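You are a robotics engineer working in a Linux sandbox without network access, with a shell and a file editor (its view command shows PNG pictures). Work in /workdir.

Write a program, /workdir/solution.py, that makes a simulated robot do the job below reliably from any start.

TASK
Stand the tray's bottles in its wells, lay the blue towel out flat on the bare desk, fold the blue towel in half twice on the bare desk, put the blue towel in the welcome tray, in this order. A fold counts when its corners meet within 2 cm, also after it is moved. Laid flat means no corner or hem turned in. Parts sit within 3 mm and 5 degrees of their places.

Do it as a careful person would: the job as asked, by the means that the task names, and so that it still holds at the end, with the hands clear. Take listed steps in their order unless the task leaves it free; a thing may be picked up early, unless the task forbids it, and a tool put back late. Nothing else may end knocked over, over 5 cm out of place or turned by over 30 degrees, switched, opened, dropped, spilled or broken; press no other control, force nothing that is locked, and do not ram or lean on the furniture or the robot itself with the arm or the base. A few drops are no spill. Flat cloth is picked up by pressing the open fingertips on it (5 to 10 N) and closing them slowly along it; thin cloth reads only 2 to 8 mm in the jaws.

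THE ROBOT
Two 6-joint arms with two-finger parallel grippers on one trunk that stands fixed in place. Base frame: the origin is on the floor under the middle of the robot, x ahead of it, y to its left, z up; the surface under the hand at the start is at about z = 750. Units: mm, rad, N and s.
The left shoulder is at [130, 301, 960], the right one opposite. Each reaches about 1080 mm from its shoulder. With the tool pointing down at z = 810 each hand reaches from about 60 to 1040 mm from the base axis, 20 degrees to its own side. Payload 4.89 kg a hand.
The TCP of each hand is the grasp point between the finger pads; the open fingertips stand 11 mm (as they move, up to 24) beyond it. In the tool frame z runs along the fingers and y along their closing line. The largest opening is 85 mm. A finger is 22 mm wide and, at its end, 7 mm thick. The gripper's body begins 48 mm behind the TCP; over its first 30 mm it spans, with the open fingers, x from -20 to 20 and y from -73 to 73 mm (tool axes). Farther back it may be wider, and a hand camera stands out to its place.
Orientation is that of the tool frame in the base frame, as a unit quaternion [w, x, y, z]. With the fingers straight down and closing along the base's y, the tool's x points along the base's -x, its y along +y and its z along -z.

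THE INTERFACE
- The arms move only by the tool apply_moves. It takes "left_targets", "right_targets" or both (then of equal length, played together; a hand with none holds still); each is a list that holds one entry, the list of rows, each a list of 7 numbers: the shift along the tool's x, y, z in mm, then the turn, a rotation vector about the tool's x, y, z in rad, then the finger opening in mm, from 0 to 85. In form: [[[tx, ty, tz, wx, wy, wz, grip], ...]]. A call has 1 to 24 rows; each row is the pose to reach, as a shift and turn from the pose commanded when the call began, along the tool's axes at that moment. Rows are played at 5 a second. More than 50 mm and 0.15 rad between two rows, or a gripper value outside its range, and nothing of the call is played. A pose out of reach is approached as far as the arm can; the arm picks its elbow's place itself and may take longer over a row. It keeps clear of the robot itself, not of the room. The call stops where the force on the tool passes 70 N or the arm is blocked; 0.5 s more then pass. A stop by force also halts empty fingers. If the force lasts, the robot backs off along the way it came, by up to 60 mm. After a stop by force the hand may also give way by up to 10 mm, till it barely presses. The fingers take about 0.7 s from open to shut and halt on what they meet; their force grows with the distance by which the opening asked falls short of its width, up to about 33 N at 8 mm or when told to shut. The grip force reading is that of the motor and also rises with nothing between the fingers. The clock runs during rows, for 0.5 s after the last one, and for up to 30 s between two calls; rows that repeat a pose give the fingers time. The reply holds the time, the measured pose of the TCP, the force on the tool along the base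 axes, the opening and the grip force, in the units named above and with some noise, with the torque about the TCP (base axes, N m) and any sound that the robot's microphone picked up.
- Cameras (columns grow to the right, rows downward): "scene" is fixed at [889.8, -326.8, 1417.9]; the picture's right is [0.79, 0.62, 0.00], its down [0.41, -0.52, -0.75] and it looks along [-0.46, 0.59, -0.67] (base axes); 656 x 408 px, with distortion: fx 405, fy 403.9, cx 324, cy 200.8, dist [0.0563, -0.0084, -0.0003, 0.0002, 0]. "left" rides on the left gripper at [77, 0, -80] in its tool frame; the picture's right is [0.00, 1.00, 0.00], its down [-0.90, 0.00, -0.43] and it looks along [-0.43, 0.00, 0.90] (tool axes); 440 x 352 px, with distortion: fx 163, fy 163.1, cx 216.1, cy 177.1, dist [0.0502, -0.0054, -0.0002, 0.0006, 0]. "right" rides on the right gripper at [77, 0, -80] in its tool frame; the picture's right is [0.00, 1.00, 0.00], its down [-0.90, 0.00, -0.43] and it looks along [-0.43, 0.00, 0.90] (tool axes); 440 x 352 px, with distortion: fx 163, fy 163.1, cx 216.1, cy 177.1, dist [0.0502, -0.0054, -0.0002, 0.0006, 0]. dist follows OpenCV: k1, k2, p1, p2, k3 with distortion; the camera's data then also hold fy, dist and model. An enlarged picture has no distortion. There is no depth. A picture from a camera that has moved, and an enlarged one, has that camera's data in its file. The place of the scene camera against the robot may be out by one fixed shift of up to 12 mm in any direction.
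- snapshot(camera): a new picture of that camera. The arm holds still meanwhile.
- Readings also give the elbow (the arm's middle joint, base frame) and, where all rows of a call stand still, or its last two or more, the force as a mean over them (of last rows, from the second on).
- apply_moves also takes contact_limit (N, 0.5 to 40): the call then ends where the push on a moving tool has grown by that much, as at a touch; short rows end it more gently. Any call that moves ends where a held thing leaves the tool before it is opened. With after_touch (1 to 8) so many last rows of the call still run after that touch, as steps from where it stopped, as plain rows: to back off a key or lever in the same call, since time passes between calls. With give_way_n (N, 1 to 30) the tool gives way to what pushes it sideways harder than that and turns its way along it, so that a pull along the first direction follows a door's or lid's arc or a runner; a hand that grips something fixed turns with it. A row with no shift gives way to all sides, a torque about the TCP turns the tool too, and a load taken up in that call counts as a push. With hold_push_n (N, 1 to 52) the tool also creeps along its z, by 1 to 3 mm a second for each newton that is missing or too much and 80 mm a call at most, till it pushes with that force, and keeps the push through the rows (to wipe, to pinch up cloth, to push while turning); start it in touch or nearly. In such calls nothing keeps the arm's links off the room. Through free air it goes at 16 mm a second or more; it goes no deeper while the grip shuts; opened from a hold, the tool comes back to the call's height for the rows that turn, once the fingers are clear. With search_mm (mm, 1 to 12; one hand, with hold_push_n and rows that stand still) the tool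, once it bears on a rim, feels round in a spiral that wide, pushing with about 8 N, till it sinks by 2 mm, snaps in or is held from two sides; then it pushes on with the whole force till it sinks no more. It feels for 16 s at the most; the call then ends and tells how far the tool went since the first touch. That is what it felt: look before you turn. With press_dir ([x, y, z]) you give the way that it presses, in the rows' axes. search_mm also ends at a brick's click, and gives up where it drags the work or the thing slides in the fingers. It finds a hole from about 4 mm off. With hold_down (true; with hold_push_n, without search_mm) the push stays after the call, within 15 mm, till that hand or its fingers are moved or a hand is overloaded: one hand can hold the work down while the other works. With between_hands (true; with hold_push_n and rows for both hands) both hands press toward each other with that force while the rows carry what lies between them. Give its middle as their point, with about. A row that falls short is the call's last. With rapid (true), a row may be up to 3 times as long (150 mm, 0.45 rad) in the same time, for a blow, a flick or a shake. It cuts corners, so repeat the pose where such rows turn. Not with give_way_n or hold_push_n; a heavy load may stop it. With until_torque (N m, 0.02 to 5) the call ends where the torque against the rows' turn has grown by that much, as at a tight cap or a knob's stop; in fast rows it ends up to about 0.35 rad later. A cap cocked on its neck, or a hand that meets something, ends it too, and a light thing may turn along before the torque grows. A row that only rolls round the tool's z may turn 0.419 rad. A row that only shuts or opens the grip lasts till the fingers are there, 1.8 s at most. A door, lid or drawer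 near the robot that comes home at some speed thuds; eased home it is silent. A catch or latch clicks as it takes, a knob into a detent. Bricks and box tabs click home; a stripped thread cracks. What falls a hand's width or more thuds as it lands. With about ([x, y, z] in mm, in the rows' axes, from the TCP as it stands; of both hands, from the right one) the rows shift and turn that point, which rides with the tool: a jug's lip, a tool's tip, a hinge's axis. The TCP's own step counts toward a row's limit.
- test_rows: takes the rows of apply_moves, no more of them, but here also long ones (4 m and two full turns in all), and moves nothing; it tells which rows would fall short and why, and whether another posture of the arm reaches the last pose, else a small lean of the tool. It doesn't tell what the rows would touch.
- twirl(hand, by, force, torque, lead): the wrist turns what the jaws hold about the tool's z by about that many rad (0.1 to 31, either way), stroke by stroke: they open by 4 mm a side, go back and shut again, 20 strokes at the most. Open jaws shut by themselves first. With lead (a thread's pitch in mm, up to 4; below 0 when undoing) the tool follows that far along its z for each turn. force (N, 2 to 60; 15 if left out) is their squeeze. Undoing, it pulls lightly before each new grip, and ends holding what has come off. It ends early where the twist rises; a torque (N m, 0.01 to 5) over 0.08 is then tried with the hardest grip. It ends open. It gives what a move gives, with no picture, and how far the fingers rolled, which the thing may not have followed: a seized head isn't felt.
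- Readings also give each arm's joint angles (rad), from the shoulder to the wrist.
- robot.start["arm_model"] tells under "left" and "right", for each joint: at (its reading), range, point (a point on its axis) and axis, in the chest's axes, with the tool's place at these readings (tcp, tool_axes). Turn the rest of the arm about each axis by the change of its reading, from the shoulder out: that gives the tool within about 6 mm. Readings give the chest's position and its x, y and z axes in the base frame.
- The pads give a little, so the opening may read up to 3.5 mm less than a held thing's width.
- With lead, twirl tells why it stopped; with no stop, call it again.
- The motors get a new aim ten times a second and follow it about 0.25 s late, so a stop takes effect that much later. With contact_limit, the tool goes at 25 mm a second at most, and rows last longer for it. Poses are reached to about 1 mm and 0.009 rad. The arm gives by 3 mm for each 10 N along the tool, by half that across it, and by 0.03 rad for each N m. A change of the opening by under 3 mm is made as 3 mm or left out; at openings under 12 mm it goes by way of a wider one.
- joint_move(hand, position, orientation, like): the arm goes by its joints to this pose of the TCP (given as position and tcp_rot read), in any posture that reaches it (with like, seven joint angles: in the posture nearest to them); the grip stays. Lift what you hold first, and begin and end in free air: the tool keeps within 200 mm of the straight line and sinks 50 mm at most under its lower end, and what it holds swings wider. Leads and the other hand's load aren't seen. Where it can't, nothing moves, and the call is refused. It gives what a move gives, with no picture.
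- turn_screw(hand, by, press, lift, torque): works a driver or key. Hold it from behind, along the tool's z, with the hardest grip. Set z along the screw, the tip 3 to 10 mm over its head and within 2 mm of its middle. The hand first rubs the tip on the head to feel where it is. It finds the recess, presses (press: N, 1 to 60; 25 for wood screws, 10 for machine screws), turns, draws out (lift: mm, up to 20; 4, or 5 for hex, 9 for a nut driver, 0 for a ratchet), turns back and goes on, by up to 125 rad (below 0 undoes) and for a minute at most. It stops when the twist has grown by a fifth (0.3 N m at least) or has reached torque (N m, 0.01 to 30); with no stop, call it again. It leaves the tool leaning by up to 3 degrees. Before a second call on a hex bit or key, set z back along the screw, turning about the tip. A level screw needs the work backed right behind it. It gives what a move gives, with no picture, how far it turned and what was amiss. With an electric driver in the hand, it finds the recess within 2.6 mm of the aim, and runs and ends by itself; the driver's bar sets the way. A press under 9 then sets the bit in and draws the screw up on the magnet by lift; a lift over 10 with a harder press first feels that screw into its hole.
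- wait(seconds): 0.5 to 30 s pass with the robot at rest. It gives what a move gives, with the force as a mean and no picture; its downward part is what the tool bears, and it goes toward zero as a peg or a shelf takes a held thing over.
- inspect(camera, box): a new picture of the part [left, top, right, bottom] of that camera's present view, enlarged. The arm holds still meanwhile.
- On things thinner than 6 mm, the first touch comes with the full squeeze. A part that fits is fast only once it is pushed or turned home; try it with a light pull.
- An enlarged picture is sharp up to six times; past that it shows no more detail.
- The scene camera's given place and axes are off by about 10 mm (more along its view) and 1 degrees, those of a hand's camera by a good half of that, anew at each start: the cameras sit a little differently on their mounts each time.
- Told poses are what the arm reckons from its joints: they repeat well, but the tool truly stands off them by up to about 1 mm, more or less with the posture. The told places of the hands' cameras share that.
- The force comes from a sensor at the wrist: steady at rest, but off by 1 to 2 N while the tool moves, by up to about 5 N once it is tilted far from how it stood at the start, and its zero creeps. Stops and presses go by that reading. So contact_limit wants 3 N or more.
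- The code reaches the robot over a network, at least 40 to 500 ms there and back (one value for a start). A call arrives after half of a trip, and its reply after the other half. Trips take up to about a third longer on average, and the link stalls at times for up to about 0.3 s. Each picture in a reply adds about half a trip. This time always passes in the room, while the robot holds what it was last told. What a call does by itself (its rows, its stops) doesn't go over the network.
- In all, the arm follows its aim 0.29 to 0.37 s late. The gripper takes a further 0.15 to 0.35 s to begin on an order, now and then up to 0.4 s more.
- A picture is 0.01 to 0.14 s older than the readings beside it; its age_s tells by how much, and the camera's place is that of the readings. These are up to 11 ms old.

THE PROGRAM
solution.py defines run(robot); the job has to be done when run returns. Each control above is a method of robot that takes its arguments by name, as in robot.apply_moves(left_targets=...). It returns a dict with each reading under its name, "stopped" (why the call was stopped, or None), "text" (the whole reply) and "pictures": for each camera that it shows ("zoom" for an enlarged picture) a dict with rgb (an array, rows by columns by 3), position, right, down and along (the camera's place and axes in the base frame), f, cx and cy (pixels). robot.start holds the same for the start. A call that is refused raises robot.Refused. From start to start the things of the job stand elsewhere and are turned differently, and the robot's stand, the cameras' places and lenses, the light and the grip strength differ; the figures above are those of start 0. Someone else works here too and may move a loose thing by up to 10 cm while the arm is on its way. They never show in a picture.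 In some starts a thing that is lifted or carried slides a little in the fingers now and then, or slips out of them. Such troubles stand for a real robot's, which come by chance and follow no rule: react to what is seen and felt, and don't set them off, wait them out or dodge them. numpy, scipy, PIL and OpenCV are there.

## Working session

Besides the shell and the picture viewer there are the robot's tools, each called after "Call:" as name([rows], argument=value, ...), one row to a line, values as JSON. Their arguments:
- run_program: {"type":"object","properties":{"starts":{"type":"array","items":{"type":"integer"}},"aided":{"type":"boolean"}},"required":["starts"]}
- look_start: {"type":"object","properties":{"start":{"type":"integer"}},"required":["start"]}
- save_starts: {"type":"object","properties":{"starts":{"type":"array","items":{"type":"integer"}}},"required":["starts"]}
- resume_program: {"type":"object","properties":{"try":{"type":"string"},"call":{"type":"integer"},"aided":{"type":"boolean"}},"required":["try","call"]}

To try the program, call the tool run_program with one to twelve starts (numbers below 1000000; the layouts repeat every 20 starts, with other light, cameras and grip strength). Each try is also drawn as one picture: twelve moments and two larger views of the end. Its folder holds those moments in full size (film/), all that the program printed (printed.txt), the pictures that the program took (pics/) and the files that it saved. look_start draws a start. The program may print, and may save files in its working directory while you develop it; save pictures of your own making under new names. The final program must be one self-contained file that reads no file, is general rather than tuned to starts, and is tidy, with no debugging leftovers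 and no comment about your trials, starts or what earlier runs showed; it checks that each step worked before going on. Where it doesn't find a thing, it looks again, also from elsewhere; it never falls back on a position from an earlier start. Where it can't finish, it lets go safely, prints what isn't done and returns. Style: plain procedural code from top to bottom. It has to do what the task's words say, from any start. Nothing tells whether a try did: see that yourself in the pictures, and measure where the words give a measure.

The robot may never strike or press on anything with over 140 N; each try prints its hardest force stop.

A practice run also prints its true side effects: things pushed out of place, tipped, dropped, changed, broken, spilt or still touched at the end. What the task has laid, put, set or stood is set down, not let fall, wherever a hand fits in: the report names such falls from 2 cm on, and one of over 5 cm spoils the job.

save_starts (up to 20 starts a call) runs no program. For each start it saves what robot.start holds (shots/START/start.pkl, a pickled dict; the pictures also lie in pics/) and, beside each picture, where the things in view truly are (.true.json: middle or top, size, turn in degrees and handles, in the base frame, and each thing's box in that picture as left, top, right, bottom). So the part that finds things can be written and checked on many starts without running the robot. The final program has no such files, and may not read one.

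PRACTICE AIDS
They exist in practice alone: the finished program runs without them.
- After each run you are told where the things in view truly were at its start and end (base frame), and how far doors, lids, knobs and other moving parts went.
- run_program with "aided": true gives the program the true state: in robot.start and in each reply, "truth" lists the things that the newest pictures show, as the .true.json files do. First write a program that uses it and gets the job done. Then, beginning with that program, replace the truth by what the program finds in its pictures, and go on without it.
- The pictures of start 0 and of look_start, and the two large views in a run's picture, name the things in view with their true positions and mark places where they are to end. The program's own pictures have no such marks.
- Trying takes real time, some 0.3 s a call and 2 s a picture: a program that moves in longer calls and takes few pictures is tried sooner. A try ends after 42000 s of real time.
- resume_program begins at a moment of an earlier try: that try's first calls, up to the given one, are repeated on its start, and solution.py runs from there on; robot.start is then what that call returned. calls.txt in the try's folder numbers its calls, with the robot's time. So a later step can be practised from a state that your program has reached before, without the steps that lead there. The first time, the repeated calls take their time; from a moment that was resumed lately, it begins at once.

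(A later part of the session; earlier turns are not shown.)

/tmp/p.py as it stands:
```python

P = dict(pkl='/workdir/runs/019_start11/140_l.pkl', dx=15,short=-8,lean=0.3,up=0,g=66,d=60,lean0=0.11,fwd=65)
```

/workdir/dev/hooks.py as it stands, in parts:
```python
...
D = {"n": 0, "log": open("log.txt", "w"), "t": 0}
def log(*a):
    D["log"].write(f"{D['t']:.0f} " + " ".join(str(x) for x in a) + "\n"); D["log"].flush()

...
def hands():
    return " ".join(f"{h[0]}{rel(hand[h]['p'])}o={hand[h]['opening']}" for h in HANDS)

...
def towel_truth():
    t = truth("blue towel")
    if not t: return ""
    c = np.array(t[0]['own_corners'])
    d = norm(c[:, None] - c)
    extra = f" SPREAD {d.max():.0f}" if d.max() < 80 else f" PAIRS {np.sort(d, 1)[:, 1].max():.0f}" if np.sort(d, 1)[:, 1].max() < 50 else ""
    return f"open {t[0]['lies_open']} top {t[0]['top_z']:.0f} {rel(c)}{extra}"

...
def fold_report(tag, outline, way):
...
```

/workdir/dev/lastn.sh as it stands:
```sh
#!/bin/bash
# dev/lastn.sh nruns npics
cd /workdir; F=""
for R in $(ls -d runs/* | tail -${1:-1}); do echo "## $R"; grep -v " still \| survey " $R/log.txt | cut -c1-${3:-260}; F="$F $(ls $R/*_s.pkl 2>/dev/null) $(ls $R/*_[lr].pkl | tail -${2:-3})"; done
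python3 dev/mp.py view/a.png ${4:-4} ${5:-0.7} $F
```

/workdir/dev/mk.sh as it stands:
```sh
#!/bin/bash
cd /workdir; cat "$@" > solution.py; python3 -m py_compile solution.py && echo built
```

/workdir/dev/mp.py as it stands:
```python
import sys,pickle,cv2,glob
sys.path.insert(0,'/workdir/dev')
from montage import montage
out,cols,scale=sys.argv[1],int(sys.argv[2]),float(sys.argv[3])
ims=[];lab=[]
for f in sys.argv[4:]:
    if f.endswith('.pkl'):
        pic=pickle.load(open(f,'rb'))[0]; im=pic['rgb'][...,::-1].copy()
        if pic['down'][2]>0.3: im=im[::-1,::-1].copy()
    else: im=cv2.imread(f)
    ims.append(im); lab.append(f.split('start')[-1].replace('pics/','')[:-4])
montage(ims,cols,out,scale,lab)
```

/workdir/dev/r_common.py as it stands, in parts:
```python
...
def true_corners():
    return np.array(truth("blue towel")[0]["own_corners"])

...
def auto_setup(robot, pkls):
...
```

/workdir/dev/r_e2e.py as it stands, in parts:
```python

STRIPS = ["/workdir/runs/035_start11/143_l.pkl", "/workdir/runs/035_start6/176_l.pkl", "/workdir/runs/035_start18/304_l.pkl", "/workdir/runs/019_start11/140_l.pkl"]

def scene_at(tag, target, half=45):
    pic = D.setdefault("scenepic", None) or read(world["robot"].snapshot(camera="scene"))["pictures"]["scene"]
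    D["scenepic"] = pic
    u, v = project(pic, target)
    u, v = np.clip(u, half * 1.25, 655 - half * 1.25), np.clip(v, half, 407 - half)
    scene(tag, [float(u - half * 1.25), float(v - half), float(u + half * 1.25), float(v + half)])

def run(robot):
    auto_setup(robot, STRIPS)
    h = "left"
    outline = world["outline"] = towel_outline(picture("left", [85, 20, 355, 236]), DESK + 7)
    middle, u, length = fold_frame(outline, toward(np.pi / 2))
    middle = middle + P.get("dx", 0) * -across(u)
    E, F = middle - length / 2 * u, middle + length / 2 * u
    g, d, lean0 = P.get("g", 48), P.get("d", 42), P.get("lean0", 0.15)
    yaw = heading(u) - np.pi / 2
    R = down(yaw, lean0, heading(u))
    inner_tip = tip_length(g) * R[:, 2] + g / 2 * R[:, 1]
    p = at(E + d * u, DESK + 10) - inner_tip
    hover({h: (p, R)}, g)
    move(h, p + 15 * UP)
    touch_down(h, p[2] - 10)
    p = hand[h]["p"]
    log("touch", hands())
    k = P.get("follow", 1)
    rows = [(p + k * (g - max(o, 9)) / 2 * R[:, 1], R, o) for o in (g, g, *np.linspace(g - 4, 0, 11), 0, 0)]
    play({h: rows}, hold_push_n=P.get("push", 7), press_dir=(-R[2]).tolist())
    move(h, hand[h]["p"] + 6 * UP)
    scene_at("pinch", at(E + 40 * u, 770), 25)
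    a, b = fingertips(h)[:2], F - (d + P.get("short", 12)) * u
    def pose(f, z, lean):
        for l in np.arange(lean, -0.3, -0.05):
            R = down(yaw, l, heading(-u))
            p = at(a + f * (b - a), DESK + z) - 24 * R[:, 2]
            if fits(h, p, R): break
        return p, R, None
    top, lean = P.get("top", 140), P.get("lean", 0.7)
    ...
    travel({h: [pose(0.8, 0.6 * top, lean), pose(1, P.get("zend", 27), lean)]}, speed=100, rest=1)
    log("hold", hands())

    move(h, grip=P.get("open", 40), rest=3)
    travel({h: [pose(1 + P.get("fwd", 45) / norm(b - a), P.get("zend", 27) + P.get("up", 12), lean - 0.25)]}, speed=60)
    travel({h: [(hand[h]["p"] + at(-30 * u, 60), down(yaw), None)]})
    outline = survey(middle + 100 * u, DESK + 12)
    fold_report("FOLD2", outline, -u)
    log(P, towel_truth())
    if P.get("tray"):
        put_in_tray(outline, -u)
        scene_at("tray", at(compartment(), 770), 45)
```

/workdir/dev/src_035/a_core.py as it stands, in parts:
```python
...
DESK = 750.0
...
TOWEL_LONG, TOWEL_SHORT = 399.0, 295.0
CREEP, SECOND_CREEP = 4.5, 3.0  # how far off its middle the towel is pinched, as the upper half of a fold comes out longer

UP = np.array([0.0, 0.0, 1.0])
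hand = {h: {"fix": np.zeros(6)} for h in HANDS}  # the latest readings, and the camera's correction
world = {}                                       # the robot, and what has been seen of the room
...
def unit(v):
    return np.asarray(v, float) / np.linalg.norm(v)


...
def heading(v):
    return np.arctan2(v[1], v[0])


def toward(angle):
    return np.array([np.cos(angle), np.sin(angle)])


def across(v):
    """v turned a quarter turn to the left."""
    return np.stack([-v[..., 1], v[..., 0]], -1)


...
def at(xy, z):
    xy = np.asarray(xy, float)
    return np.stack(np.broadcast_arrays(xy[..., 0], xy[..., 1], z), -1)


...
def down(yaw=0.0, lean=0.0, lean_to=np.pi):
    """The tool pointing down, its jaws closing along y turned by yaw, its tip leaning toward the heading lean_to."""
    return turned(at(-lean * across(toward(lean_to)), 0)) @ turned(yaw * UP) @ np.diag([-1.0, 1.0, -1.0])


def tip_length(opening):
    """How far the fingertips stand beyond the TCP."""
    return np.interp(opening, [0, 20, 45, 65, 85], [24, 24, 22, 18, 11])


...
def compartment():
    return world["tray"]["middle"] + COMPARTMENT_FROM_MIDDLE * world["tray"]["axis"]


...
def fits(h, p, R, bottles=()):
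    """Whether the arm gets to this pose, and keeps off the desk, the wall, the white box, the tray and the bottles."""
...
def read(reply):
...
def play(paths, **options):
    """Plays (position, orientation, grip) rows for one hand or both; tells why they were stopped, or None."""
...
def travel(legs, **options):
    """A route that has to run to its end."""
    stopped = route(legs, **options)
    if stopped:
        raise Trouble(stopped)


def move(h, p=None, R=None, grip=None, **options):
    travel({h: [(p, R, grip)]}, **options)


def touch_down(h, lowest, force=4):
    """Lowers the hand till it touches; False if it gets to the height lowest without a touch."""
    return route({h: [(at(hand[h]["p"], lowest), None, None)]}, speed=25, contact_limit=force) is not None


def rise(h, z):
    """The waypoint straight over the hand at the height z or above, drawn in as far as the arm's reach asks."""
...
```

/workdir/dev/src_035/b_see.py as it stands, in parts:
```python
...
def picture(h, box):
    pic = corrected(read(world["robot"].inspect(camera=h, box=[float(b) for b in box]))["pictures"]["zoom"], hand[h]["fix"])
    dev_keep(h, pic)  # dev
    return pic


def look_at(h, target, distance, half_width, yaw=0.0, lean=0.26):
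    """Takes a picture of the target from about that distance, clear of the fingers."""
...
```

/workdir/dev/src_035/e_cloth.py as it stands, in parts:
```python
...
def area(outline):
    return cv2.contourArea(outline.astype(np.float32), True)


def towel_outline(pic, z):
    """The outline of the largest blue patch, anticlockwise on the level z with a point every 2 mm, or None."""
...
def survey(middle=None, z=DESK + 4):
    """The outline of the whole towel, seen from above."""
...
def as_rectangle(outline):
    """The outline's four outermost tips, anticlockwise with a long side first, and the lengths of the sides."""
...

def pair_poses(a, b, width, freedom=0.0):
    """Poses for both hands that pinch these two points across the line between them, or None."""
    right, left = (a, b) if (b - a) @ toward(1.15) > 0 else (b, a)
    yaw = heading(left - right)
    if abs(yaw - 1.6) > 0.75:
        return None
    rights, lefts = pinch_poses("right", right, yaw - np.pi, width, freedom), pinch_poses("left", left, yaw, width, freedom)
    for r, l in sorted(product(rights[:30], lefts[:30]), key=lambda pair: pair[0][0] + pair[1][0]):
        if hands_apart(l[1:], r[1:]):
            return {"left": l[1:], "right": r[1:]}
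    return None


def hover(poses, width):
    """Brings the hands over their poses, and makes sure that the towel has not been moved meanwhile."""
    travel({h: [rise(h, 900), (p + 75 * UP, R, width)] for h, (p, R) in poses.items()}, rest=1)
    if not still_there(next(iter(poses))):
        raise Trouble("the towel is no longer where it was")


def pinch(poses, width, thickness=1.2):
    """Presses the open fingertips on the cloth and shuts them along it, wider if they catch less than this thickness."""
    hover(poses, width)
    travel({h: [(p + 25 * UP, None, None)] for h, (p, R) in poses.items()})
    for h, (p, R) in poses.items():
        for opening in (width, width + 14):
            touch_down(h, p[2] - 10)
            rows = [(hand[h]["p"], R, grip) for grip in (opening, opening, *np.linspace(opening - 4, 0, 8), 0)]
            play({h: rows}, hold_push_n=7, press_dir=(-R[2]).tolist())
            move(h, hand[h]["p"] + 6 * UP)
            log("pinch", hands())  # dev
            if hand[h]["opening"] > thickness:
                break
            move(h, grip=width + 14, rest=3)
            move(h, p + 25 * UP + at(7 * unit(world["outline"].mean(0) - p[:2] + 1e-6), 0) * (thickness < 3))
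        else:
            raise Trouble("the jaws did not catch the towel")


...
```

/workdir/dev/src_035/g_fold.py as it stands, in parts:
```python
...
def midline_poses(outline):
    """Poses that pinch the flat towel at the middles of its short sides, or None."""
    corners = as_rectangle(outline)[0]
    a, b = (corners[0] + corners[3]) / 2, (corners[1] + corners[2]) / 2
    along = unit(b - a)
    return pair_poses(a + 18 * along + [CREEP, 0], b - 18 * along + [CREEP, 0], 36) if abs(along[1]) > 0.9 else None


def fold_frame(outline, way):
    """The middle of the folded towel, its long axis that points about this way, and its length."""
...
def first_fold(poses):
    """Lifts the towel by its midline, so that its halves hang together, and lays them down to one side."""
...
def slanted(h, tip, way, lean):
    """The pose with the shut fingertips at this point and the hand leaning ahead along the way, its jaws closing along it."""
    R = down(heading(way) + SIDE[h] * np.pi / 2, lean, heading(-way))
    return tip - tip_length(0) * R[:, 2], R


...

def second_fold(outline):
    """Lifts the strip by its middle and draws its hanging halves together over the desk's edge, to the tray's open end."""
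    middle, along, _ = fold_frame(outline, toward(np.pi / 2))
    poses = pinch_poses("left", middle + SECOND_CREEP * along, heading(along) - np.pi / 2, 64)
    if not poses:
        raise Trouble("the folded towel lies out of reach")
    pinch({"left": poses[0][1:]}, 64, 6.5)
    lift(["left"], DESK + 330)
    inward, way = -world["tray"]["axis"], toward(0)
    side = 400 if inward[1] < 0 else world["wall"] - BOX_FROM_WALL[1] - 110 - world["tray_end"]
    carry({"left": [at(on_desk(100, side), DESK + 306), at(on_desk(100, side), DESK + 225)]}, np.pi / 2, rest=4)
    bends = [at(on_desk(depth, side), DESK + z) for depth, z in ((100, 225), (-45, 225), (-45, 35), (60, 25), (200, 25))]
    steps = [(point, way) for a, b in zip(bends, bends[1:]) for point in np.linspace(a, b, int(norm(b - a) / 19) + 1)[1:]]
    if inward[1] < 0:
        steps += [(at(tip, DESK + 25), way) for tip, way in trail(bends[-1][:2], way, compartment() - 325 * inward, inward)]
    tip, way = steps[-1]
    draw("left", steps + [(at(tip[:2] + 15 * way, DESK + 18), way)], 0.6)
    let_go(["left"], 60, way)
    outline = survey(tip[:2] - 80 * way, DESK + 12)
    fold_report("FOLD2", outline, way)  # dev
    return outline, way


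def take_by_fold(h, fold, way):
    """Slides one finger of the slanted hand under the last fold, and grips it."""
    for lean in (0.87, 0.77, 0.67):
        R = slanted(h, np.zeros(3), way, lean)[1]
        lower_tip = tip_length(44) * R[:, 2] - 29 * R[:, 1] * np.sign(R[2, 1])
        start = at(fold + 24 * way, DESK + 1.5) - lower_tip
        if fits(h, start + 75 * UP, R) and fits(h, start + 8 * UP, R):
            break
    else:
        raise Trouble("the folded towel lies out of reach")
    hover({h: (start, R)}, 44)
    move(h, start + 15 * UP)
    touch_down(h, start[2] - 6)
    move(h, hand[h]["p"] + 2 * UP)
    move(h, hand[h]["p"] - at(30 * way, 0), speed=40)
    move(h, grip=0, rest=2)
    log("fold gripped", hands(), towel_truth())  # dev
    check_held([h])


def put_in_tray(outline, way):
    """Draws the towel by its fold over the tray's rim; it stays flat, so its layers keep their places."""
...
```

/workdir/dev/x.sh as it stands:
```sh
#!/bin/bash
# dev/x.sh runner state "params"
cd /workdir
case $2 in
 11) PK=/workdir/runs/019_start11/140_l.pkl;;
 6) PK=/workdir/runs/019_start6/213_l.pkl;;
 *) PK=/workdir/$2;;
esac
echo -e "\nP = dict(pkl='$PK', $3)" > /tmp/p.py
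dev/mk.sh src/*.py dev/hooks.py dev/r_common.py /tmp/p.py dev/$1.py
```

Call:
resume_program(try="035_start6", call=176, aided=true)

```text
start 6: the program ran to its end; ended at 418 s after 16 calls; force stops 0; side effects: none; picture: runs/043_start6/film.png
truly, at the start (base frame, mm): welcome tray middle [629.0, 148.0, 764.0], turned -84.0 degrees; mouthwash bottle middle [598.0, 250.0, 798.0], turned -84.0 degrees; mouthwash bottle middle [650.0, 183.0, 798.0], turned -84.0 degrees; mouthwash bottle middle [618.0, 107.0, 798.0], turned -84.0 degrees; blue towel middle [717.0, 511.0, 771.0], its own corners [[723.0, 557.0, 753.0], [794.0, 447.0, 753.0], [730.0, 392.0, 758.0], [614.0, 594.0, 754.0]], 29% lying open; bare desk top [715.0, 344.0, 750.0], turned -90.0 degrees; welcome tray top [625.0, 180.0, 756.0], turned -84.0 degrees
truly, at the end (base frame, mm): welcome tray middle [628.0, 148.0, 764.0], turned -84.0 degrees; mouthwash bottle middle [578.0, 10.0, 798.0], turned -76.0 degrees; mouthwash bottle middle [641.0, 16.0, 798.0], turned -77.0 degrees; mouthwash bottle middle [705.0, 24.0, 798.0], turned -91.0 degrees; blue towel middle [636.0, 646.0, 764.0], its own corners [[692.0, 747.0, 753.0], [698.0, 678.0, 792.0], [697.0, 756.0, 775.0], [700.0, 745.0, 759.0]], 26% lying open; bare desk top [715.0, 344.0, 750.0], turned -90.0 degrees; welcome tray top [625.0, 181.0, 756.0], turned -84.0 degrees
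```

```bash
cd /workdir && dev/x.sh r_e2e 11 "dx=15,short=-8,lean=0.3,up=0,g=66,d=60,lean0=0.11,fwd=65"
```

```text
built
```

Call:
resume_program(try="035_start6", call=176, aided=true)

```text
start 6: the program ran to its end; ended at 417 s after 16 calls; force stops 0; side effects: none; picture: runs/044_start6/film.png
truly, at the start (base frame, mm): welcome tray middle [629.0, 148.0, 764.0], turned -84.0 degrees; mouthwash bottle middle [598.0, 250.0, 798.0], turned -84.0 degrees; mouthwash bottle middle [650.0, 183.0, 798.0], turned -84.0 degrees; mouthwash bottle middle [618.0, 107.0, 798.0], turned -84.0 degrees; blue towel middle [717.0, 511.0, 771.0], its own corners [[723.0, 557.0, 753.0], [794.0, 447.0, 753.0], [730.0, 392.0, 758.0], [614.0, 594.0, 754.0]], 29% lying open; bare desk top [715.0, 344.0, 750.0], turned -90.0 degrees; welcome tray top [625.0, 180.0, 756.0], turned -84.0 degrees
truly, at the end (base frame, mm): welcome tray middle [628.0, 148.0, 764.0], turned -84.0 degrees; mouthwash bottle middle [578.0, 10.0, 798.0], turned -76.0 degrees; mouthwash bottle middle [641.0, 16.0, 798.0], turned -77.0 degrees; mouthwash bottle middle [705.0, 24.0, 798.0], turned -91.0 degrees; blue towel middle [634.0, 646.0, 763.0], its own corners [[694.0, 740.0, 753.0], [699.0, 729.0, 778.0], [697.0, 754.0, 771.0], [702.0, 737.0, 759.0]], 26% lying open; bare desk top [715.0, 344.0, 750.0], turned -90.0 degrees; welcome tray top [625.0, 181.0, 756.0], turned -84.0 degrees
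```

```bash
cd /workdir; dev/lastn.sh 2 1 230 4 0.7
```

```text
## runs/043_start6
392 state /workdir/runs/035_start6/176_l.pkl 0.5
398 touch l[158,65,774]o=64.4 r[-91,-923,1056]o=85.1
404 pinch l[159,92,783]o=9.2 r[-91,-923,1056]o=85.1 open 0.46 top 794 [[201,422,753],[205,91,759],[208,78,768],[210,419,759]] PAIRS 16
410 hold l[159,360,800]o=8.9 r[-91,-923,1056]o=85.1
417 FOLD2 call 16 len 196 widths [145, 146, 148] sides [186, 140, 204, 145] area 0.241 along [-16, -13, -24, 53] across [-4, 4, 2, -2] XY 78 3D 80 z [3, 9, 25, 42]
417 {'pkl': '/workdir/runs/019_start11/140_l.pkl', 'dx': 15, 'short': -8, 'lean': 0.3, 'up': 0, 'g': 64, 'd': 74, 'lean0': 0, 'fwd': 80} open 0.26 top 800 [[201,425,753],[207,356,792],[206,434,775],[209,423,759]] SPREAD 80
## runs/044_start6
392 state /workdir/runs/035_start6/176_l.pkl 0.5
398 touch l[158,48,771]o=66.2 r[-91,-923,1056]o=85.1
403 pinch l[158,76,783]o=8.9 r[-91,-923,1056]o=85.1 open 0.47 top 787 [[203,418,753],[198,60,766],[201,55,772],[211,415,759]] PAIRS 10
410 hold l[159,373,800]o=8.5 r[-91,-923,1056]o=85.1
417 FOLD2 call 16 len 206 widths [148, 145, 148] sides [182, 140, 210, 141] area 0.247 along [0, 3, -14, 11] across [-4, 4, -1, 1] XY 25 3D 28 z [3, 9, 21, 28]
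417 {'pkl': '/workdir/runs/019_start11/140_l.pkl', 'dx': 15, 'short': -8, 'lean': 0.3, 'up': 0, 'g': 66, 'd': 60, 'lean0': 0.11, 'fwd': 65} open 0.26 top 788 [[203,418,753],[208,407,778],[206,432,771],[211,415,759]] SPREAD 28
```

View /workdir/view/a.png

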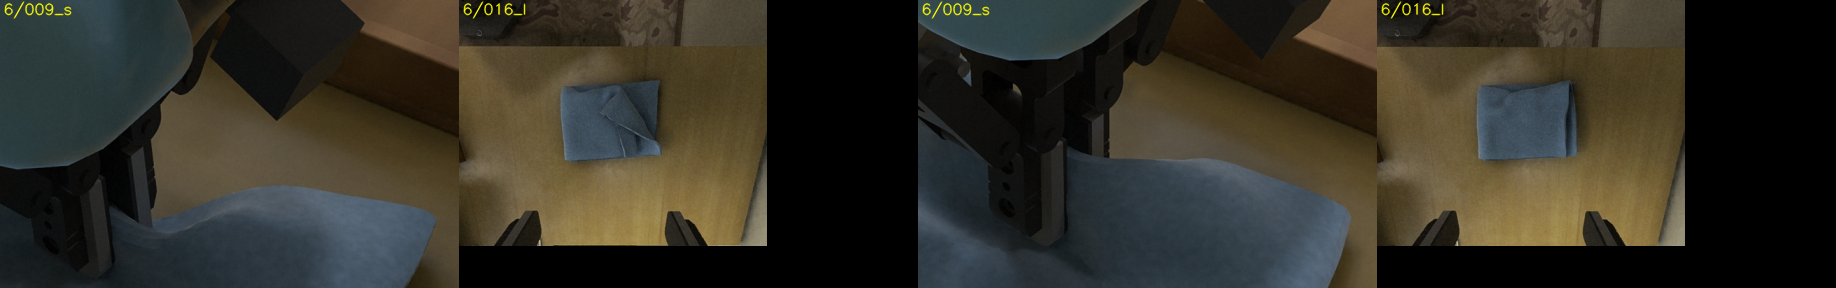

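```bash
cd /workdir && python3 - <<'EOF'
s=open('src/e_cloth.py').read()
s=s.replace('def pair_poses(a, b, width, freedom=0.0):','def pair_poses(a, b, width, freedom=0.0, twist=0.0):')
s=s.replace('''    yaw = heading(left - right)
    if abs(yaw - 1.6) > 0.75:''','''    yaw = heading(left - right) + twist
    if abs(yaw - 1.6) > 0.75:''')
open('src/e_cloth.py','w').write(s)
s=open('src/g_fold.py').read()
s=s.replace("b - 18 * along + [CREEP, 0], 36) if","b - 18 * along + [CREEP, 0], 36, twist=SHEAR) if")
open('src/g_fold.py','w').write(s)
s=open('src/a_core.py').read()
s=s.replace("\nUP = np","SHEAR = -0.3\n\nUP = np")
open('src/a_core.py','w').write(s)
s=open('dev/r_e2e.py').read()
s=s.replace('"/workdir/runs/019_start11/140_l.pkl"]','"/workdir/runs/035_start11/126_l.pkl", "/workdir/runs/035_start6/159_l.pkl"]')
s=s.replace('''    middle, u, length = fold_frame(outline, toward(np.pi / 2))
''','''    globals().update({k: v for k, v in P.items() if k.isupper()})
    if area(outline) > 90000:
        outline = first_fold(midline_poses(towel_outline(picture("left", [85, 20, 355, 236]), DESK + 4)))
    middle, u, length = fold_frame(outline, toward(np.pi / 2))
''')
s=s.replace('''scene_at("pinch", at(E + 40 * u, 770), 25)''','''log("pinch", hands())''')
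open('dev/r_e2e.py','w').write(s)
EOF
ls runs/035_start6/*_l.pkl | tail -8; dev/x.sh r_e2e 11 "dx=15,short=-8,lean=0.3,up=0,g=62,d=56,lean0=0.12,fwd=65,SHEAR=-0.3,CREEP=6"
```

```text
runs/035_start6/141_l.pkl
runs/035_start6/159_l.pkl
runs/035_start6/161_l.pkl
runs/035_start6/176_l.pkl
runs/035_start6/178_l.pkl
runs/035_start6/191_l.pkl
runs/035_start6/193_l.pkl
runs/035_start6/204_l.pkl
built
```

Call:
resume_program(try="035_start6", call=159, aided=true)

```text
start 6: the program ran to its end; ended at 418 s after 32 calls; force stops 0; side effects: none; picture: runs/045_start6/film.png
truly, at the start (base frame, mm): welcome tray middle [629.0, 148.0, 764.0], turned -84.0 degrees; mouthwash bottle middle [598.0, 250.0, 798.0], turned -84.0 degrees; mouthwash bottle middle [650.0, 183.0, 798.0], turned -84.0 degrees; mouthwash bottle middle [618.0, 107.0, 798.0], turned -84.0 degrees; blue towel middle [717.0, 511.0, 771.0], its own corners [[723.0, 557.0, 753.0], [794.0, 447.0, 753.0], [730.0, 392.0, 758.0], [614.0, 594.0, 754.0]], 29% lying open; bare desk top [715.0, 344.0, 750.0], turned -90.0 degrees; welcome tray top [625.0, 180.0, 756.0], turned -84.0 degrees
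truly, at the end (base frame, mm): welcome tray middle [628.0, 148.0, 764.0], turned -84.0 degrees; mouthwash bottle middle [578.0, 10.0, 798.0], turned -76.0 degrees; mouthwash bottle middle [641.0, 16.0, 798.0], turned -77.0 degrees; mouthwash bottle middle [705.0, 24.0, 798.0], turned -91.0 degrees; blue towel middle [639.0, 651.0, 763.0], its own corners [[716.0, 731.0, 753.0], [707.0, 747.0, 771.0], [711.0, 751.0, 759.0], [694.0, 744.0, 758.0]], 27% lying open; bare desk top [715.0, 344.0, 750.0], turned -90.0 degrees; welcome tray top [625.0, 181.0, 756.0], turned -84.0 degrees
```

Call:
resume_program(try="035_start11", call=126, aided=true)

```text
start 11: the program ran to its end; ended at 349 s after 32 calls; force stops 0; side effects: none; picture: runs/046_start11/film.png
truly, at the start (base frame, mm): welcome tray middle [497.0, -68.0, 764.0], turned -94.0 degrees; mouthwash bottle middle [484.0, 38.0, 798.0], turned -94.0 degrees; mouthwash bottle middle [524.0, -37.0, 798.0], turned -94.0 degrees; mouthwash bottle middle [479.0, -106.0, 798.0], turned -94.0 degrees; blue towel middle [510.0, 312.0, 770.0], its own corners [[518.0, 358.0, 753.0], [584.0, 251.0, 754.0], [512.0, 190.0, 762.0], [403.0, 392.0, 753.0]], 31% lying open; bare desk top [565.0, 144.0, 750.0], turned -90.0 degrees; welcome tray top [499.0, -35.0, 756.0], turned -94.0 degrees; white box middle [762.0, -100.0, 825.0], turned -93.0 degrees; thick USB cable middle [870.0, 116.0, 759.0]
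truly, at the end (base frame, mm): welcome tray middle [497.0, -68.0, 764.0], turned -94.0 degrees; mouthwash bottle middle [425.0, -196.0, 798.0], turned -101.0 degrees; mouthwash bottle middle [489.0, -200.0, 798.0], turned -86.0 degrees; mouthwash bottle middle [551.0, -204.0, 798.0], turned -99.0 degrees; blue towel middle [484.0, 425.0, 763.0], its own corners [[546.0, 518.0, 753.0], [544.0, 516.0, 778.0], [546.0, 534.0, 769.0], [552.0, 519.0, 759.0]], 26% lying open; bare desk top [565.0, 144.0, 750.0], turned -90.0 degrees; welcome tray top [499.0, -36.0, 756.0], turned -94.0 degrees
```

```bash
cd /workdir; dev/lastn.sh 2 3 230 3 0.9
```

```text
## runs/045_start6
349 state /workdir/runs/035_start6/159_l.pkl 0.4
367 pinch l[176,399,780]o=5.2 r[176,35,801]o=36.3
374 pinch l[176,398,781]o=5.2 r[176,35,780]o=4.1
394 FOLD1 call 19 len 402 widths [147, 145, 154] sides [386, 154, 396, 140] area 0.493 top-bottom [12, -4] [12, 22] z [3, 3, 9, 10]
399 touch l[158,43,772]o=62.5 r[-89,-922,1061]o=85.1
404 pinch l[159,69,781]o=8.5 r[-89,-922,1061]o=85.1
410 hold l[169,380,799]o=8.1 r[-89,-922,1061]o=85.1
418 FOLD2 call 32 len 205 widths [151, 146, 150] sides [191, 152, 203, 144] area 0.251 along [12, -1, -8, -4] across [9, -13, 4, 0] XY 26 3D 26 z [3, 8, 9, 21]
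418 {'pkl': '/workdir/runs/019_start11/140_l.pkl', 'dx': 15, 'short': -8, 'lean': 0.3, 'up': 0, 'g': 62, 'd': 56, 'lean0': 0.12, 'fwd': 65, 'SHEAR': -0.3, 'CREEP': 6} open 0.27 top 785 [[225,409,753],[216,425,771],[220,429,759],[2
## runs/046_start11
276 state /workdir/runs/035_start11/126_l.pkl 0.7
291 pinch l[173,404,783]o=3.2 r[173,44,798]o=35.6
304 pinch l[173,404,783]o=3.2 r[173,45,781]o=4.8
324 FOLD1 call 19 len 398 widths [148, 146, 148] sides [395, 146, 400, 145] area 0.490 top-bottom [2, -2] [1, -5] z [3, 3, 8, 10]
330 touch l[162,44,773]o=62.0 r[59,-700,1059]o=85.2
335 pinch l[162,71,782]o=8.0 r[59,-700,1059]o=85.2
341 hold l[158,380,799]o=7.6 r[59,-700,1059]o=85.2
349 FOLD2 call 32 len 206 widths [146, 141, 148] sides [190, 147, 207, 145] area 0.245 along [4, 3, -12, 6] across [-1, 5, 0, -3] XY 18 3D 25 z [3, 9, 19, 28]
349 {'pkl': '/workdir/runs/019_start11/140_l.pkl', 'dx': 15, 'short': -8, 'lean': 0.3, 'up': 0, 'g': 62, 'd': 56, 'lean0': 0.12, 'fwd': 65, 'SHEAR': -0.3, 'CREEP': 6} open 0.26 top 786 [[206,418,753],[204,416,778],[206,434,769],[2
```

View /workdir/view/a.png

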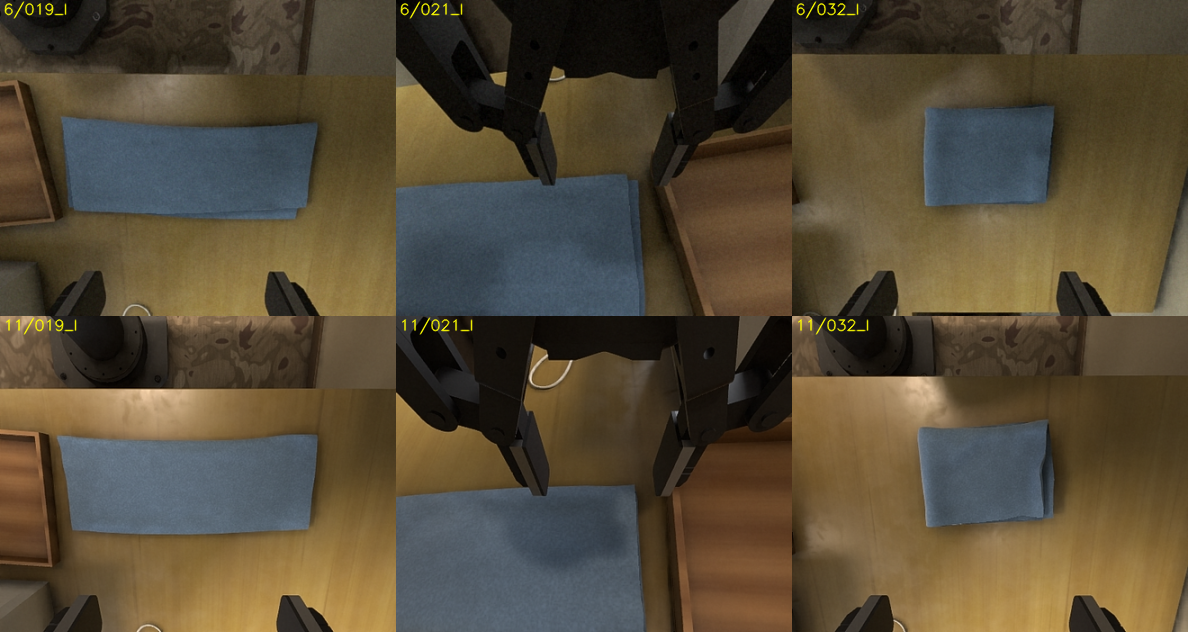

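```bash
cd /workdir && cp dev/src_035/*.py src/ && python3 - <<'EOF'
s=open('dev/r_e2e.py').read()
s=s.replace('''    if P.get("tray"):''','''    if P.get("fix"):
        c = true_corners(); c = c[np.argsort(c[:, 2])]
        g, d = P.get("g2", 40), P.get("d2", 30)
        R = down(yaw)
        Q = c[3, :2] + P.get("in2", 35) * across(u) - d * u
        p = at(Q + g / 2 * u, DESK + 20) - tip_length(g) * R[:, 2]
        travel({h: [(p + 70 * UP, R, g), (p + 18 * UP, None, None)]})
        touch_down(h, p[2] - 12, 3)
        p = hand[h]["p"]
        log("touch", hands(), D["last"]["left_force"])
        play({h: [(p - (g - max(o, 5)) / 2 * R[:, 1] + (tip_length(o) - tip_length(g)) * UP, R, o) for o in (g, *np.linspace(g - 4, 0, 8), 0, 0)]})
        p = hand[h]["p"]
        scene_at("pinched", at(F - 40 * u, 770), 30)
        pull = (c[2, :2] - c[3, :2]) @ u + P.get("extra", 0)
        travel({h: [(p + 25 * UP, None, None), (p + at(pull * u, 25), None, None), (p + at(pull * u, 6), None, None)]}, speed=60)
        scene_at("pulled", at(F - 40 * u, 770), 30)
        move(h, grip=40, rest=3)
        travel({h: [(hand[h]["p"] + at(20 * u, 15), None, None), rise(h, 900)]}, speed=80)
        outline = survey(middle + 100 * u, DESK + 12)
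        fold_report("FIXED", outline, -u)
        scene_at("fixed", at(F - 40 * u, 770), 30)
    if P.get("tray"):''')
s=s.replace("    log(P, towel_truth())","    log(towel_truth())")
open('dev/r_e2e.py','w').write(s)
EOF
dev/x.sh r_e2e 11 "dx=15,short=2,lean=0.3,up=0,g=62,d=56,lean0=0.12,fwd=65,CREEP=2,fix=1"
```

```text
built
```

Call:
resume_program(try="035_start6", call=159, aided=true)

```text
start 6: the program ran to its end; ended at 432 s after 44 calls; force stops 0; side effects: none; picture: runs/047_start6/film.png
truly, at the start (base frame, mm): welcome tray middle [629.0, 148.0, 764.0], turned -84.0 degrees; mouthwash bottle middle [598.0, 250.0, 798.0], turned -84.0 degrees; mouthwash bottle middle [650.0, 183.0, 798.0], turned -84.0 degrees; mouthwash bottle middle [618.0, 107.0, 798.0], turned -84.0 degrees; blue towel middle [717.0, 511.0, 771.0], its own corners [[723.0, 557.0, 753.0], [794.0, 447.0, 753.0], [730.0, 392.0, 758.0], [614.0, 594.0, 754.0]], 29% lying open; bare desk top [715.0, 344.0, 750.0], turned -90.0 degrees; welcome tray top [625.0, 180.0, 756.0], turned -84.0 degrees
truly, at the end (base frame, mm): welcome tray middle [628.0, 148.0, 764.0], turned -84.0 degrees; mouthwash bottle middle [578.0, 10.0, 798.0], turned -76.0 degrees; mouthwash bottle middle [641.0, 16.0, 798.0], turned -77.0 degrees; mouthwash bottle middle [705.0, 24.0, 798.0], turned -91.0 degrees; blue towel middle [631.0, 644.0, 763.0], its own corners [[695.0, 739.0, 753.0], [691.0, 739.0, 779.0], [690.0, 744.0, 765.0], [701.0, 737.0, 759.0]], 26% lying open; bare desk top [715.0, 344.0, 750.0], turned -90.0 degrees; welcome tray top [625.0, 181.0, 756.0], turned -84.0 degrees
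```

Call:
resume_program(try="035_start11", call=126, aided=true)

```text
start 11: the program ran to its end; ended at 370 s after 44 calls; force stops 0; side effects: none; picture: runs/048_start11/film.png
truly, at the start (base frame, mm): welcome tray middle [497.0, -68.0, 764.0], turned -94.0 degrees; mouthwash bottle middle [484.0, 38.0, 798.0], turned -94.0 degrees; mouthwash bottle middle [524.0, -37.0, 798.0], turned -94.0 degrees; mouthwash bottle middle [479.0, -106.0, 798.0], turned -94.0 degrees; blue towel middle [510.0, 312.0, 770.0], its own corners [[518.0, 358.0, 753.0], [584.0, 251.0, 754.0], [512.0, 190.0, 762.0], [403.0, 392.0, 753.0]], 31% lying open; bare desk top [565.0, 144.0, 750.0], turned -90.0 degrees; welcome tray top [499.0, -35.0, 756.0], turned -94.0 degrees; white box middle [762.0, -100.0, 825.0], turned -93.0 degrees; thick USB cable middle [870.0, 116.0, 759.0]
truly, at the end (base frame, mm): welcome tray middle [497.0, -68.0, 764.0], turned -94.0 degrees; mouthwash bottle middle [425.0, -196.0, 798.0], turned -101.0 degrees; mouthwash bottle middle [489.0, -200.0, 798.0], turned -86.0 degrees; mouthwash bottle middle [551.0, -204.0, 798.0], turned -99.0 degrees; blue towel middle [478.0, 438.0, 763.0], its own corners [[543.0, 534.0, 755.0], [535.0, 519.0, 792.0], [535.0, 539.0, 765.0], [538.0, 517.0, 758.0]], 26% lying open; bare desk top [565.0, 144.0, 750.0], turned -90.0 degrees; welcome tray top [499.0, -36.0, 756.0], turned -94.0 degrees
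```

```bash
cd /workdir; dev/lastn.sh 2 2 230 5 0.65
```

```text
## runs/047_start6
349 state /workdir/runs/035_start6/159_l.pkl 0.4
363 pinch l[172,398,780]o=4.1 r[174,34,801]o=36.3
370 pinch l[172,398,780]o=4.1 r[175,34,780]o=4.1
391 FOLD1 call 19 len 397 widths [134, 148, 144] sides [403, 135, 397, 142] area 0.484 top-bottom [-3, -4] [-3, -8] z [3, 3, 9, 9]
396 touch l[160,43,772]o=62.5 r[-88,-923,1056]o=85.1
401 pinch l[160,71,783]o=8.1 r[-88,-923,1056]o=85.1
408 hold l[155,367,799]o=7.8 r[-88,-923,1056]o=85.1
415 FOLD2 call 32 len 204 widths [154, 143, 146] sides [191, 140, 205, 130] area 0.247 along [-4, -1, -8, 14] across [0, 7, -4, -4] XY 22 3D 30 z [3, 9, 21, 27]
415 open 0.26 top 791 [[201,418,753],[198,400,777],[197,422,771],[208,415,759]] SPREAD 30
419 touch l[164,390,786]o=40.3 r[-88,-923,1056]o=85.1 [0.1, -0.1, 2.9]
423 pinched l[164,373,789]o=3.7 r[-88,-923,1056]o=85.1 open 0.26 top 792 [[199,419,753],[190,363,789],[194,421,765],[205,417,759]] SPREAD 67
425 pulled l[163,394,794]o=3.3 r[-88,-923,1056]o=85.1 open 0.25 top 793 [[203,418,753],[190,384,793],[197,422,766],[208,416,760]] SPREAD 54
432 FIXED call 43 len 191 widths [153, 145, 148] sides [193, 141, 189, 132] area 0.237 along [1, 3, -4, 1] across [1, 7, -4, -3] XY 13 3D 26 z [3, 9, 15, 29]
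432 fixed l[196,320,1071]o=85.1 r[-88,-923,1056]o=85.1 open 0.26 top 789 [[204,417,753],[200,417,779],[199,422,765],[210,415,759]] SPREAD 26
## runs/048_start11
276 state /workdir/runs/035_start11/126_l.pkl 0.5
295 pinch l[169,404,781]o=4.8 r[170,45,798]o=35.6
302 pinch l[169,404,781]o=4.8 r[170,45,780]o=3.6
322 FOLD1 call 19 len 398 widths [144, 149, 147] sides [406, 144, 401, 144] area 0.496 top-bottom [-1, -7] [-1, -7] z [3, 5, 9, 9]
328 touch l[158,48,773]o=62.4 r[58,-700,1059]o=85.2
333 pinch l[158,74,783]o=7.6 r[57,-700,1059]o=85.2
339 hold l[153,372,800]o=7.2 r[57,-700,1059]o=85.2
347 FOLD2 call 32 len 204 widths [155, 145, 145] sides [172, 136, 206, 148] area 0.240 along [-3, 0, -9, 12] across [0, 8, -3, -5] XY 21 3D 28 z [4, 9, 23, 28]
347 open 0.26 top 791 [[198,422,754],[195,407,778],[195,428,773],[206,420,759]] SPREAD 28
352 touch l[160,398,787]o=40.8 r[58,-700,1059]o=85.2 [-0.5, 0.3, 2.3]
360 pinched l[161,381,790]o=8.8 r[57,-700,1059]o=85.2 open 0.25 top 797 [[198,416,755],[191,373,797],[191,399,761],[197,400,758]] SPREAD 61
363 pulled l[160,401,794]o=8.4 r[58,-700,1059]o=85.2 open 0.25 top 800 [[203,434,755],[192,394,800],[191,418,764],[198,417,758]] SPREAD 61
370 FIXED call 43 len 201 widths [150, 142, 144] sides [193, 135, 195, 125] area 0.232 along [-6, 10, -12, 8] across [6, 0, -2, -3] XY 22 3D 41 z [5, 8, 15, 42]
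370 fixed l[194,325,1071]o=85.2 r[57,-700,1059]o=85.2 open 0.26 top 795 [[203,434,755],[195,419,792],[195,439,765],[198,417,758]] SPREAD 41
```

View /workdir/view/a.png

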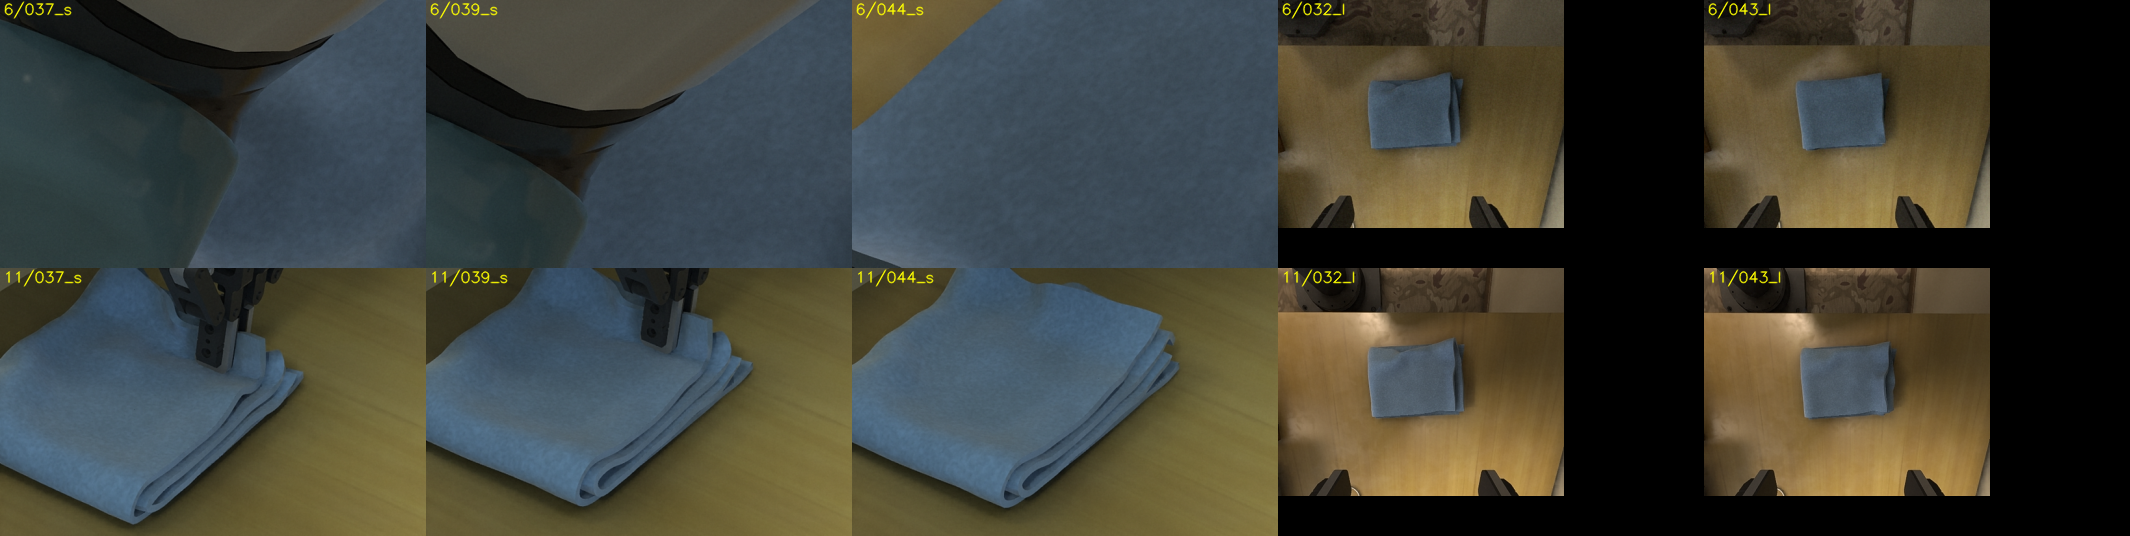

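```bash
cd /workdir && python3 - <<'EOF'
s=open('src/g_fold.py').read()
i=s.index('def second_fold'); j=s.index('def take_by_fold')
s=s[:i]+'''def hem_corners(outline):
    """The right and the left corner on the far side of the once folded towel, where its hems lie."""
    corners = as_rectangle(outline)[0]
    return corners[:2] if corners[1, 1] > corners[0, 1] else corners[2:]


def sweep_shut(p, R, width, side):
    """Rows that shut the left hand's jaws while the finger on this side stays where it is."""
    openings = np.r_[width, np.linspace(width, 0, 13), 0, 0]
    return [(p + side * (width - max(opening, 7)) / 2 * R[:, 1], R, opening) for opening in openings]


def second_fold(outline):
    """Pinches both layers at the right end, and lays that end on the left one; gives the corner where the hems meet, and the way."""
    first, last = hem_corners(outline)
    way = unit(last - first)
    start, end = first + 56 * way + 58 * across(way), last - 62 * way + 58 * across(way)
    R = down(heading(way) - np.pi / 2, 0.12, heading(way))
    p = at(start, DESK + 10) - tip_length(62) * R[:, 2] - 31 * R[:, 1]
    hover({"left": (p, R)}, 62)
    move("left", p + 15 * UP)
    touch_down("left", p[2] - 10)
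    play({"left": sweep_shut(hand["left"]["p"], R, 62, 1)}, hold_push_n=7, press_dir=(-R[2]).tolist())
    log("pinch", hands())  # dev
    lean = next((lean for lean in (0.3, 0.2, 0.1) if fits("left", *slanted("left", at(end + 10 * way, DESK + 27), -way, -lean))), 0)
    arc = [slanted("left", at(start + part * (end - start), DESK + z), -way, -lean * part) + (None,)
           for part, z in ((0.08, 50), (0.25, 105), (0.5, 140), (0.8, 84), (1, 27))]
    travel({"left": arc}, speed=100, rest=1)
    log("hold", hands())  # dev
    move("left", grip=40, rest=3)
    move("left", *slanted("left", at(end + 65 * way, DESK + 27), -way, 0.25 - lean), speed=60)
    outline = survey(end - 40 * way, DESK + 12)  # dev
    fold_report("FOLD2", outline, -way)  # dev
    return last, way


def draw_top_layer(corner, way, lag):
    """Draws the top layer up to the corner: it runs round the outside of the fold, and so lags behind the others."""
    R = down(heading(way) - np.pi / 2)
    p = at(corner - (lag + 10) * way + 40 * across(way), DESK + P.get("zfix", 17.5) + tip_length(40))
    travel({"left": [rise("left", 860), (p + 70 * UP, R, 40), (p + 20 * UP, None, None)]})
    move("left", p, speed=40)
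    play({"left": [(p + (tip_length(opening) - tip_length(40)) * UP, R, opening) for p, R, opening in sweep_shut(p, R, 40, -1)]})
    log("top layer", hands(), D["last"]["left_force"])  # dev
    p = hand["left"]["p"]
    travel({"left": [(p + at(shift * way, z), None, None) for shift, z in ((0, 25), (lag, 25), (lag, 4))]}, speed=60)
    move("left", grip=40, rest=3)
    move("left", hand["left"]["p"] + at(20 * way, 15), speed=80)


'''+s[j:]
open('src/g_fold.py','w').write(s)
s=open('src/a_core.py').read()
s=s.replace("CREEP, SECOND_CREEP = 4.5, 3.0","CREEP = 2.0")
open('src/a_core.py','w').write(s)
s=open('dev/r_e2e.py').read()
open('dev/r_common.py','a').write(s[:s.index('def run(')])
EOF
cat > dev/r_g.py <<'EOF'

def run(robot):
    auto_setup(robot, STRIPS)
    globals().update({k: v for k, v in P.items() if k.isupper()})
    pic = picture("left", [85, 20, 355, 236])
    outline = world["outline"] = towel_outline(pic, DESK + 7)
    if area(outline) > 90000:
        outline = first_fold(midline_poses(towel_outline(pic, DESK + 4)))
    corner, way = second_fold(outline)
    def views():
        look_at("left", at(corner - 20 * way + 20 * across(way), DESK + 12), 170, 60)
    views()
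    draw_top_layer(corner, way, P.get("lag", 21))
    outline = survey(corner - 100 * way + 75 * across(way), DESK + 12)
    fold_report("FIXED", outline, -way)
    views()
    if P.get("pat"):
        travel({"left": [(at(corner - 15 * way + 22 * across(way), 830), down(), 0)]})
        touch_down("left", 770, 12)
        outline = survey(corner - 100 * way + 75 * across(way), DESK + 12)
        fold_report("PATTED", outline, -way)
    if P.get("tray"):
        put_in_tray(outline, -way)
        scene_at("tray", at(compartment(), 770), 45)
EOF
dev/x.sh r_g 11 "pat=1"
```

```text
built
```

Call:
resume_program(try="035_start6", call=159, aided=true)

```text
start 6: the program ran to its end; ended at 453 s after 44 calls; force stops 0; side effects: none; picture: runs/049_start6/film.png
truly, at the start (base frame, mm): welcome tray middle [629.0, 148.0, 764.0], turned -84.0 degrees; mouthwash bottle middle [598.0, 250.0, 798.0], turned -84.0 degrees; mouthwash bottle middle [650.0, 183.0, 798.0], turned -84.0 degrees; mouthwash bottle middle [618.0, 107.0, 798.0], turned -84.0 degrees; blue towel middle [717.0, 511.0, 771.0], its own corners [[723.0, 557.0, 753.0], [794.0, 447.0, 753.0], [730.0, 392.0, 758.0], [614.0, 594.0, 754.0]], 29% lying open; bare desk top [715.0, 344.0, 750.0], turned -90.0 degrees; welcome tray top [625.0, 180.0, 756.0], turned -84.0 degrees
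truly, at the end (base frame, mm): welcome tray middle [628.0, 148.0, 764.0], turned -84.0 degrees; mouthwash bottle middle [578.0, 10.0, 798.0], turned -76.0 degrees; mouthwash bottle middle [641.0, 16.0, 798.0], turned -77.0 degrees; mouthwash bottle middle [705.0, 24.0, 798.0], turned -91.0 degrees; blue towel middle [633.0, 641.0, 763.0], its own corners [[694.0, 741.0, 753.0], [697.0, 729.0, 773.0], [697.0, 733.0, 766.0], [702.0, 738.0, 759.0]], 25% lying open; bare desk top [715.0, 344.0, 750.0], turned -90.0 degrees; welcome tray top [625.0, 181.0, 756.0], turned -84.0 degrees
```

Call:
resume_program(try="035_start11", call=126, aided=true)

```text
start 11: the program ran to its end; ended at 385 s after 44 calls; force stops 0; side effects: none; picture: runs/050_start11/film.png
truly, at the start (base frame, mm): welcome tray middle [497.0, -68.0, 764.0], turned -94.0 degrees; mouthwash bottle middle [484.0, 38.0, 798.0], turned -94.0 degrees; mouthwash bottle middle [524.0, -37.0, 798.0], turned -94.0 degrees; mouthwash bottle middle [479.0, -106.0, 798.0], turned -94.0 degrees; blue towel middle [510.0, 312.0, 770.0], its own corners [[518.0, 358.0, 753.0], [584.0, 251.0, 754.0], [512.0, 190.0, 762.0], [403.0, 392.0, 753.0]], 31% lying open; bare desk top [565.0, 144.0, 750.0], turned -90.0 degrees; welcome tray top [499.0, -35.0, 756.0], turned -94.0 degrees; white box middle [762.0, -100.0, 825.0], turned -93.0 degrees; thick USB cable middle [870.0, 116.0, 759.0]
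truly, at the end (base frame, mm): welcome tray middle [497.0, -68.0, 764.0], turned -94.0 degrees; mouthwash bottle middle [425.0, -196.0, 798.0], turned -101.0 degrees; mouthwash bottle middle [489.0, -200.0, 798.0], turned -86.0 degrees; mouthwash bottle middle [551.0, -204.0, 798.0], turned -99.0 degrees; blue towel middle [477.0, 423.0, 763.0], its own corners [[539.0, 520.0, 754.0], [535.0, 518.0, 775.0], [538.0, 520.0, 767.0], [547.0, 518.0, 759.0]], 25% lying open; bare desk top [565.0, 144.0, 750.0], turned -90.0 degrees; welcome tray top [499.0, -36.0, 756.0], turned -94.0 degrees
```

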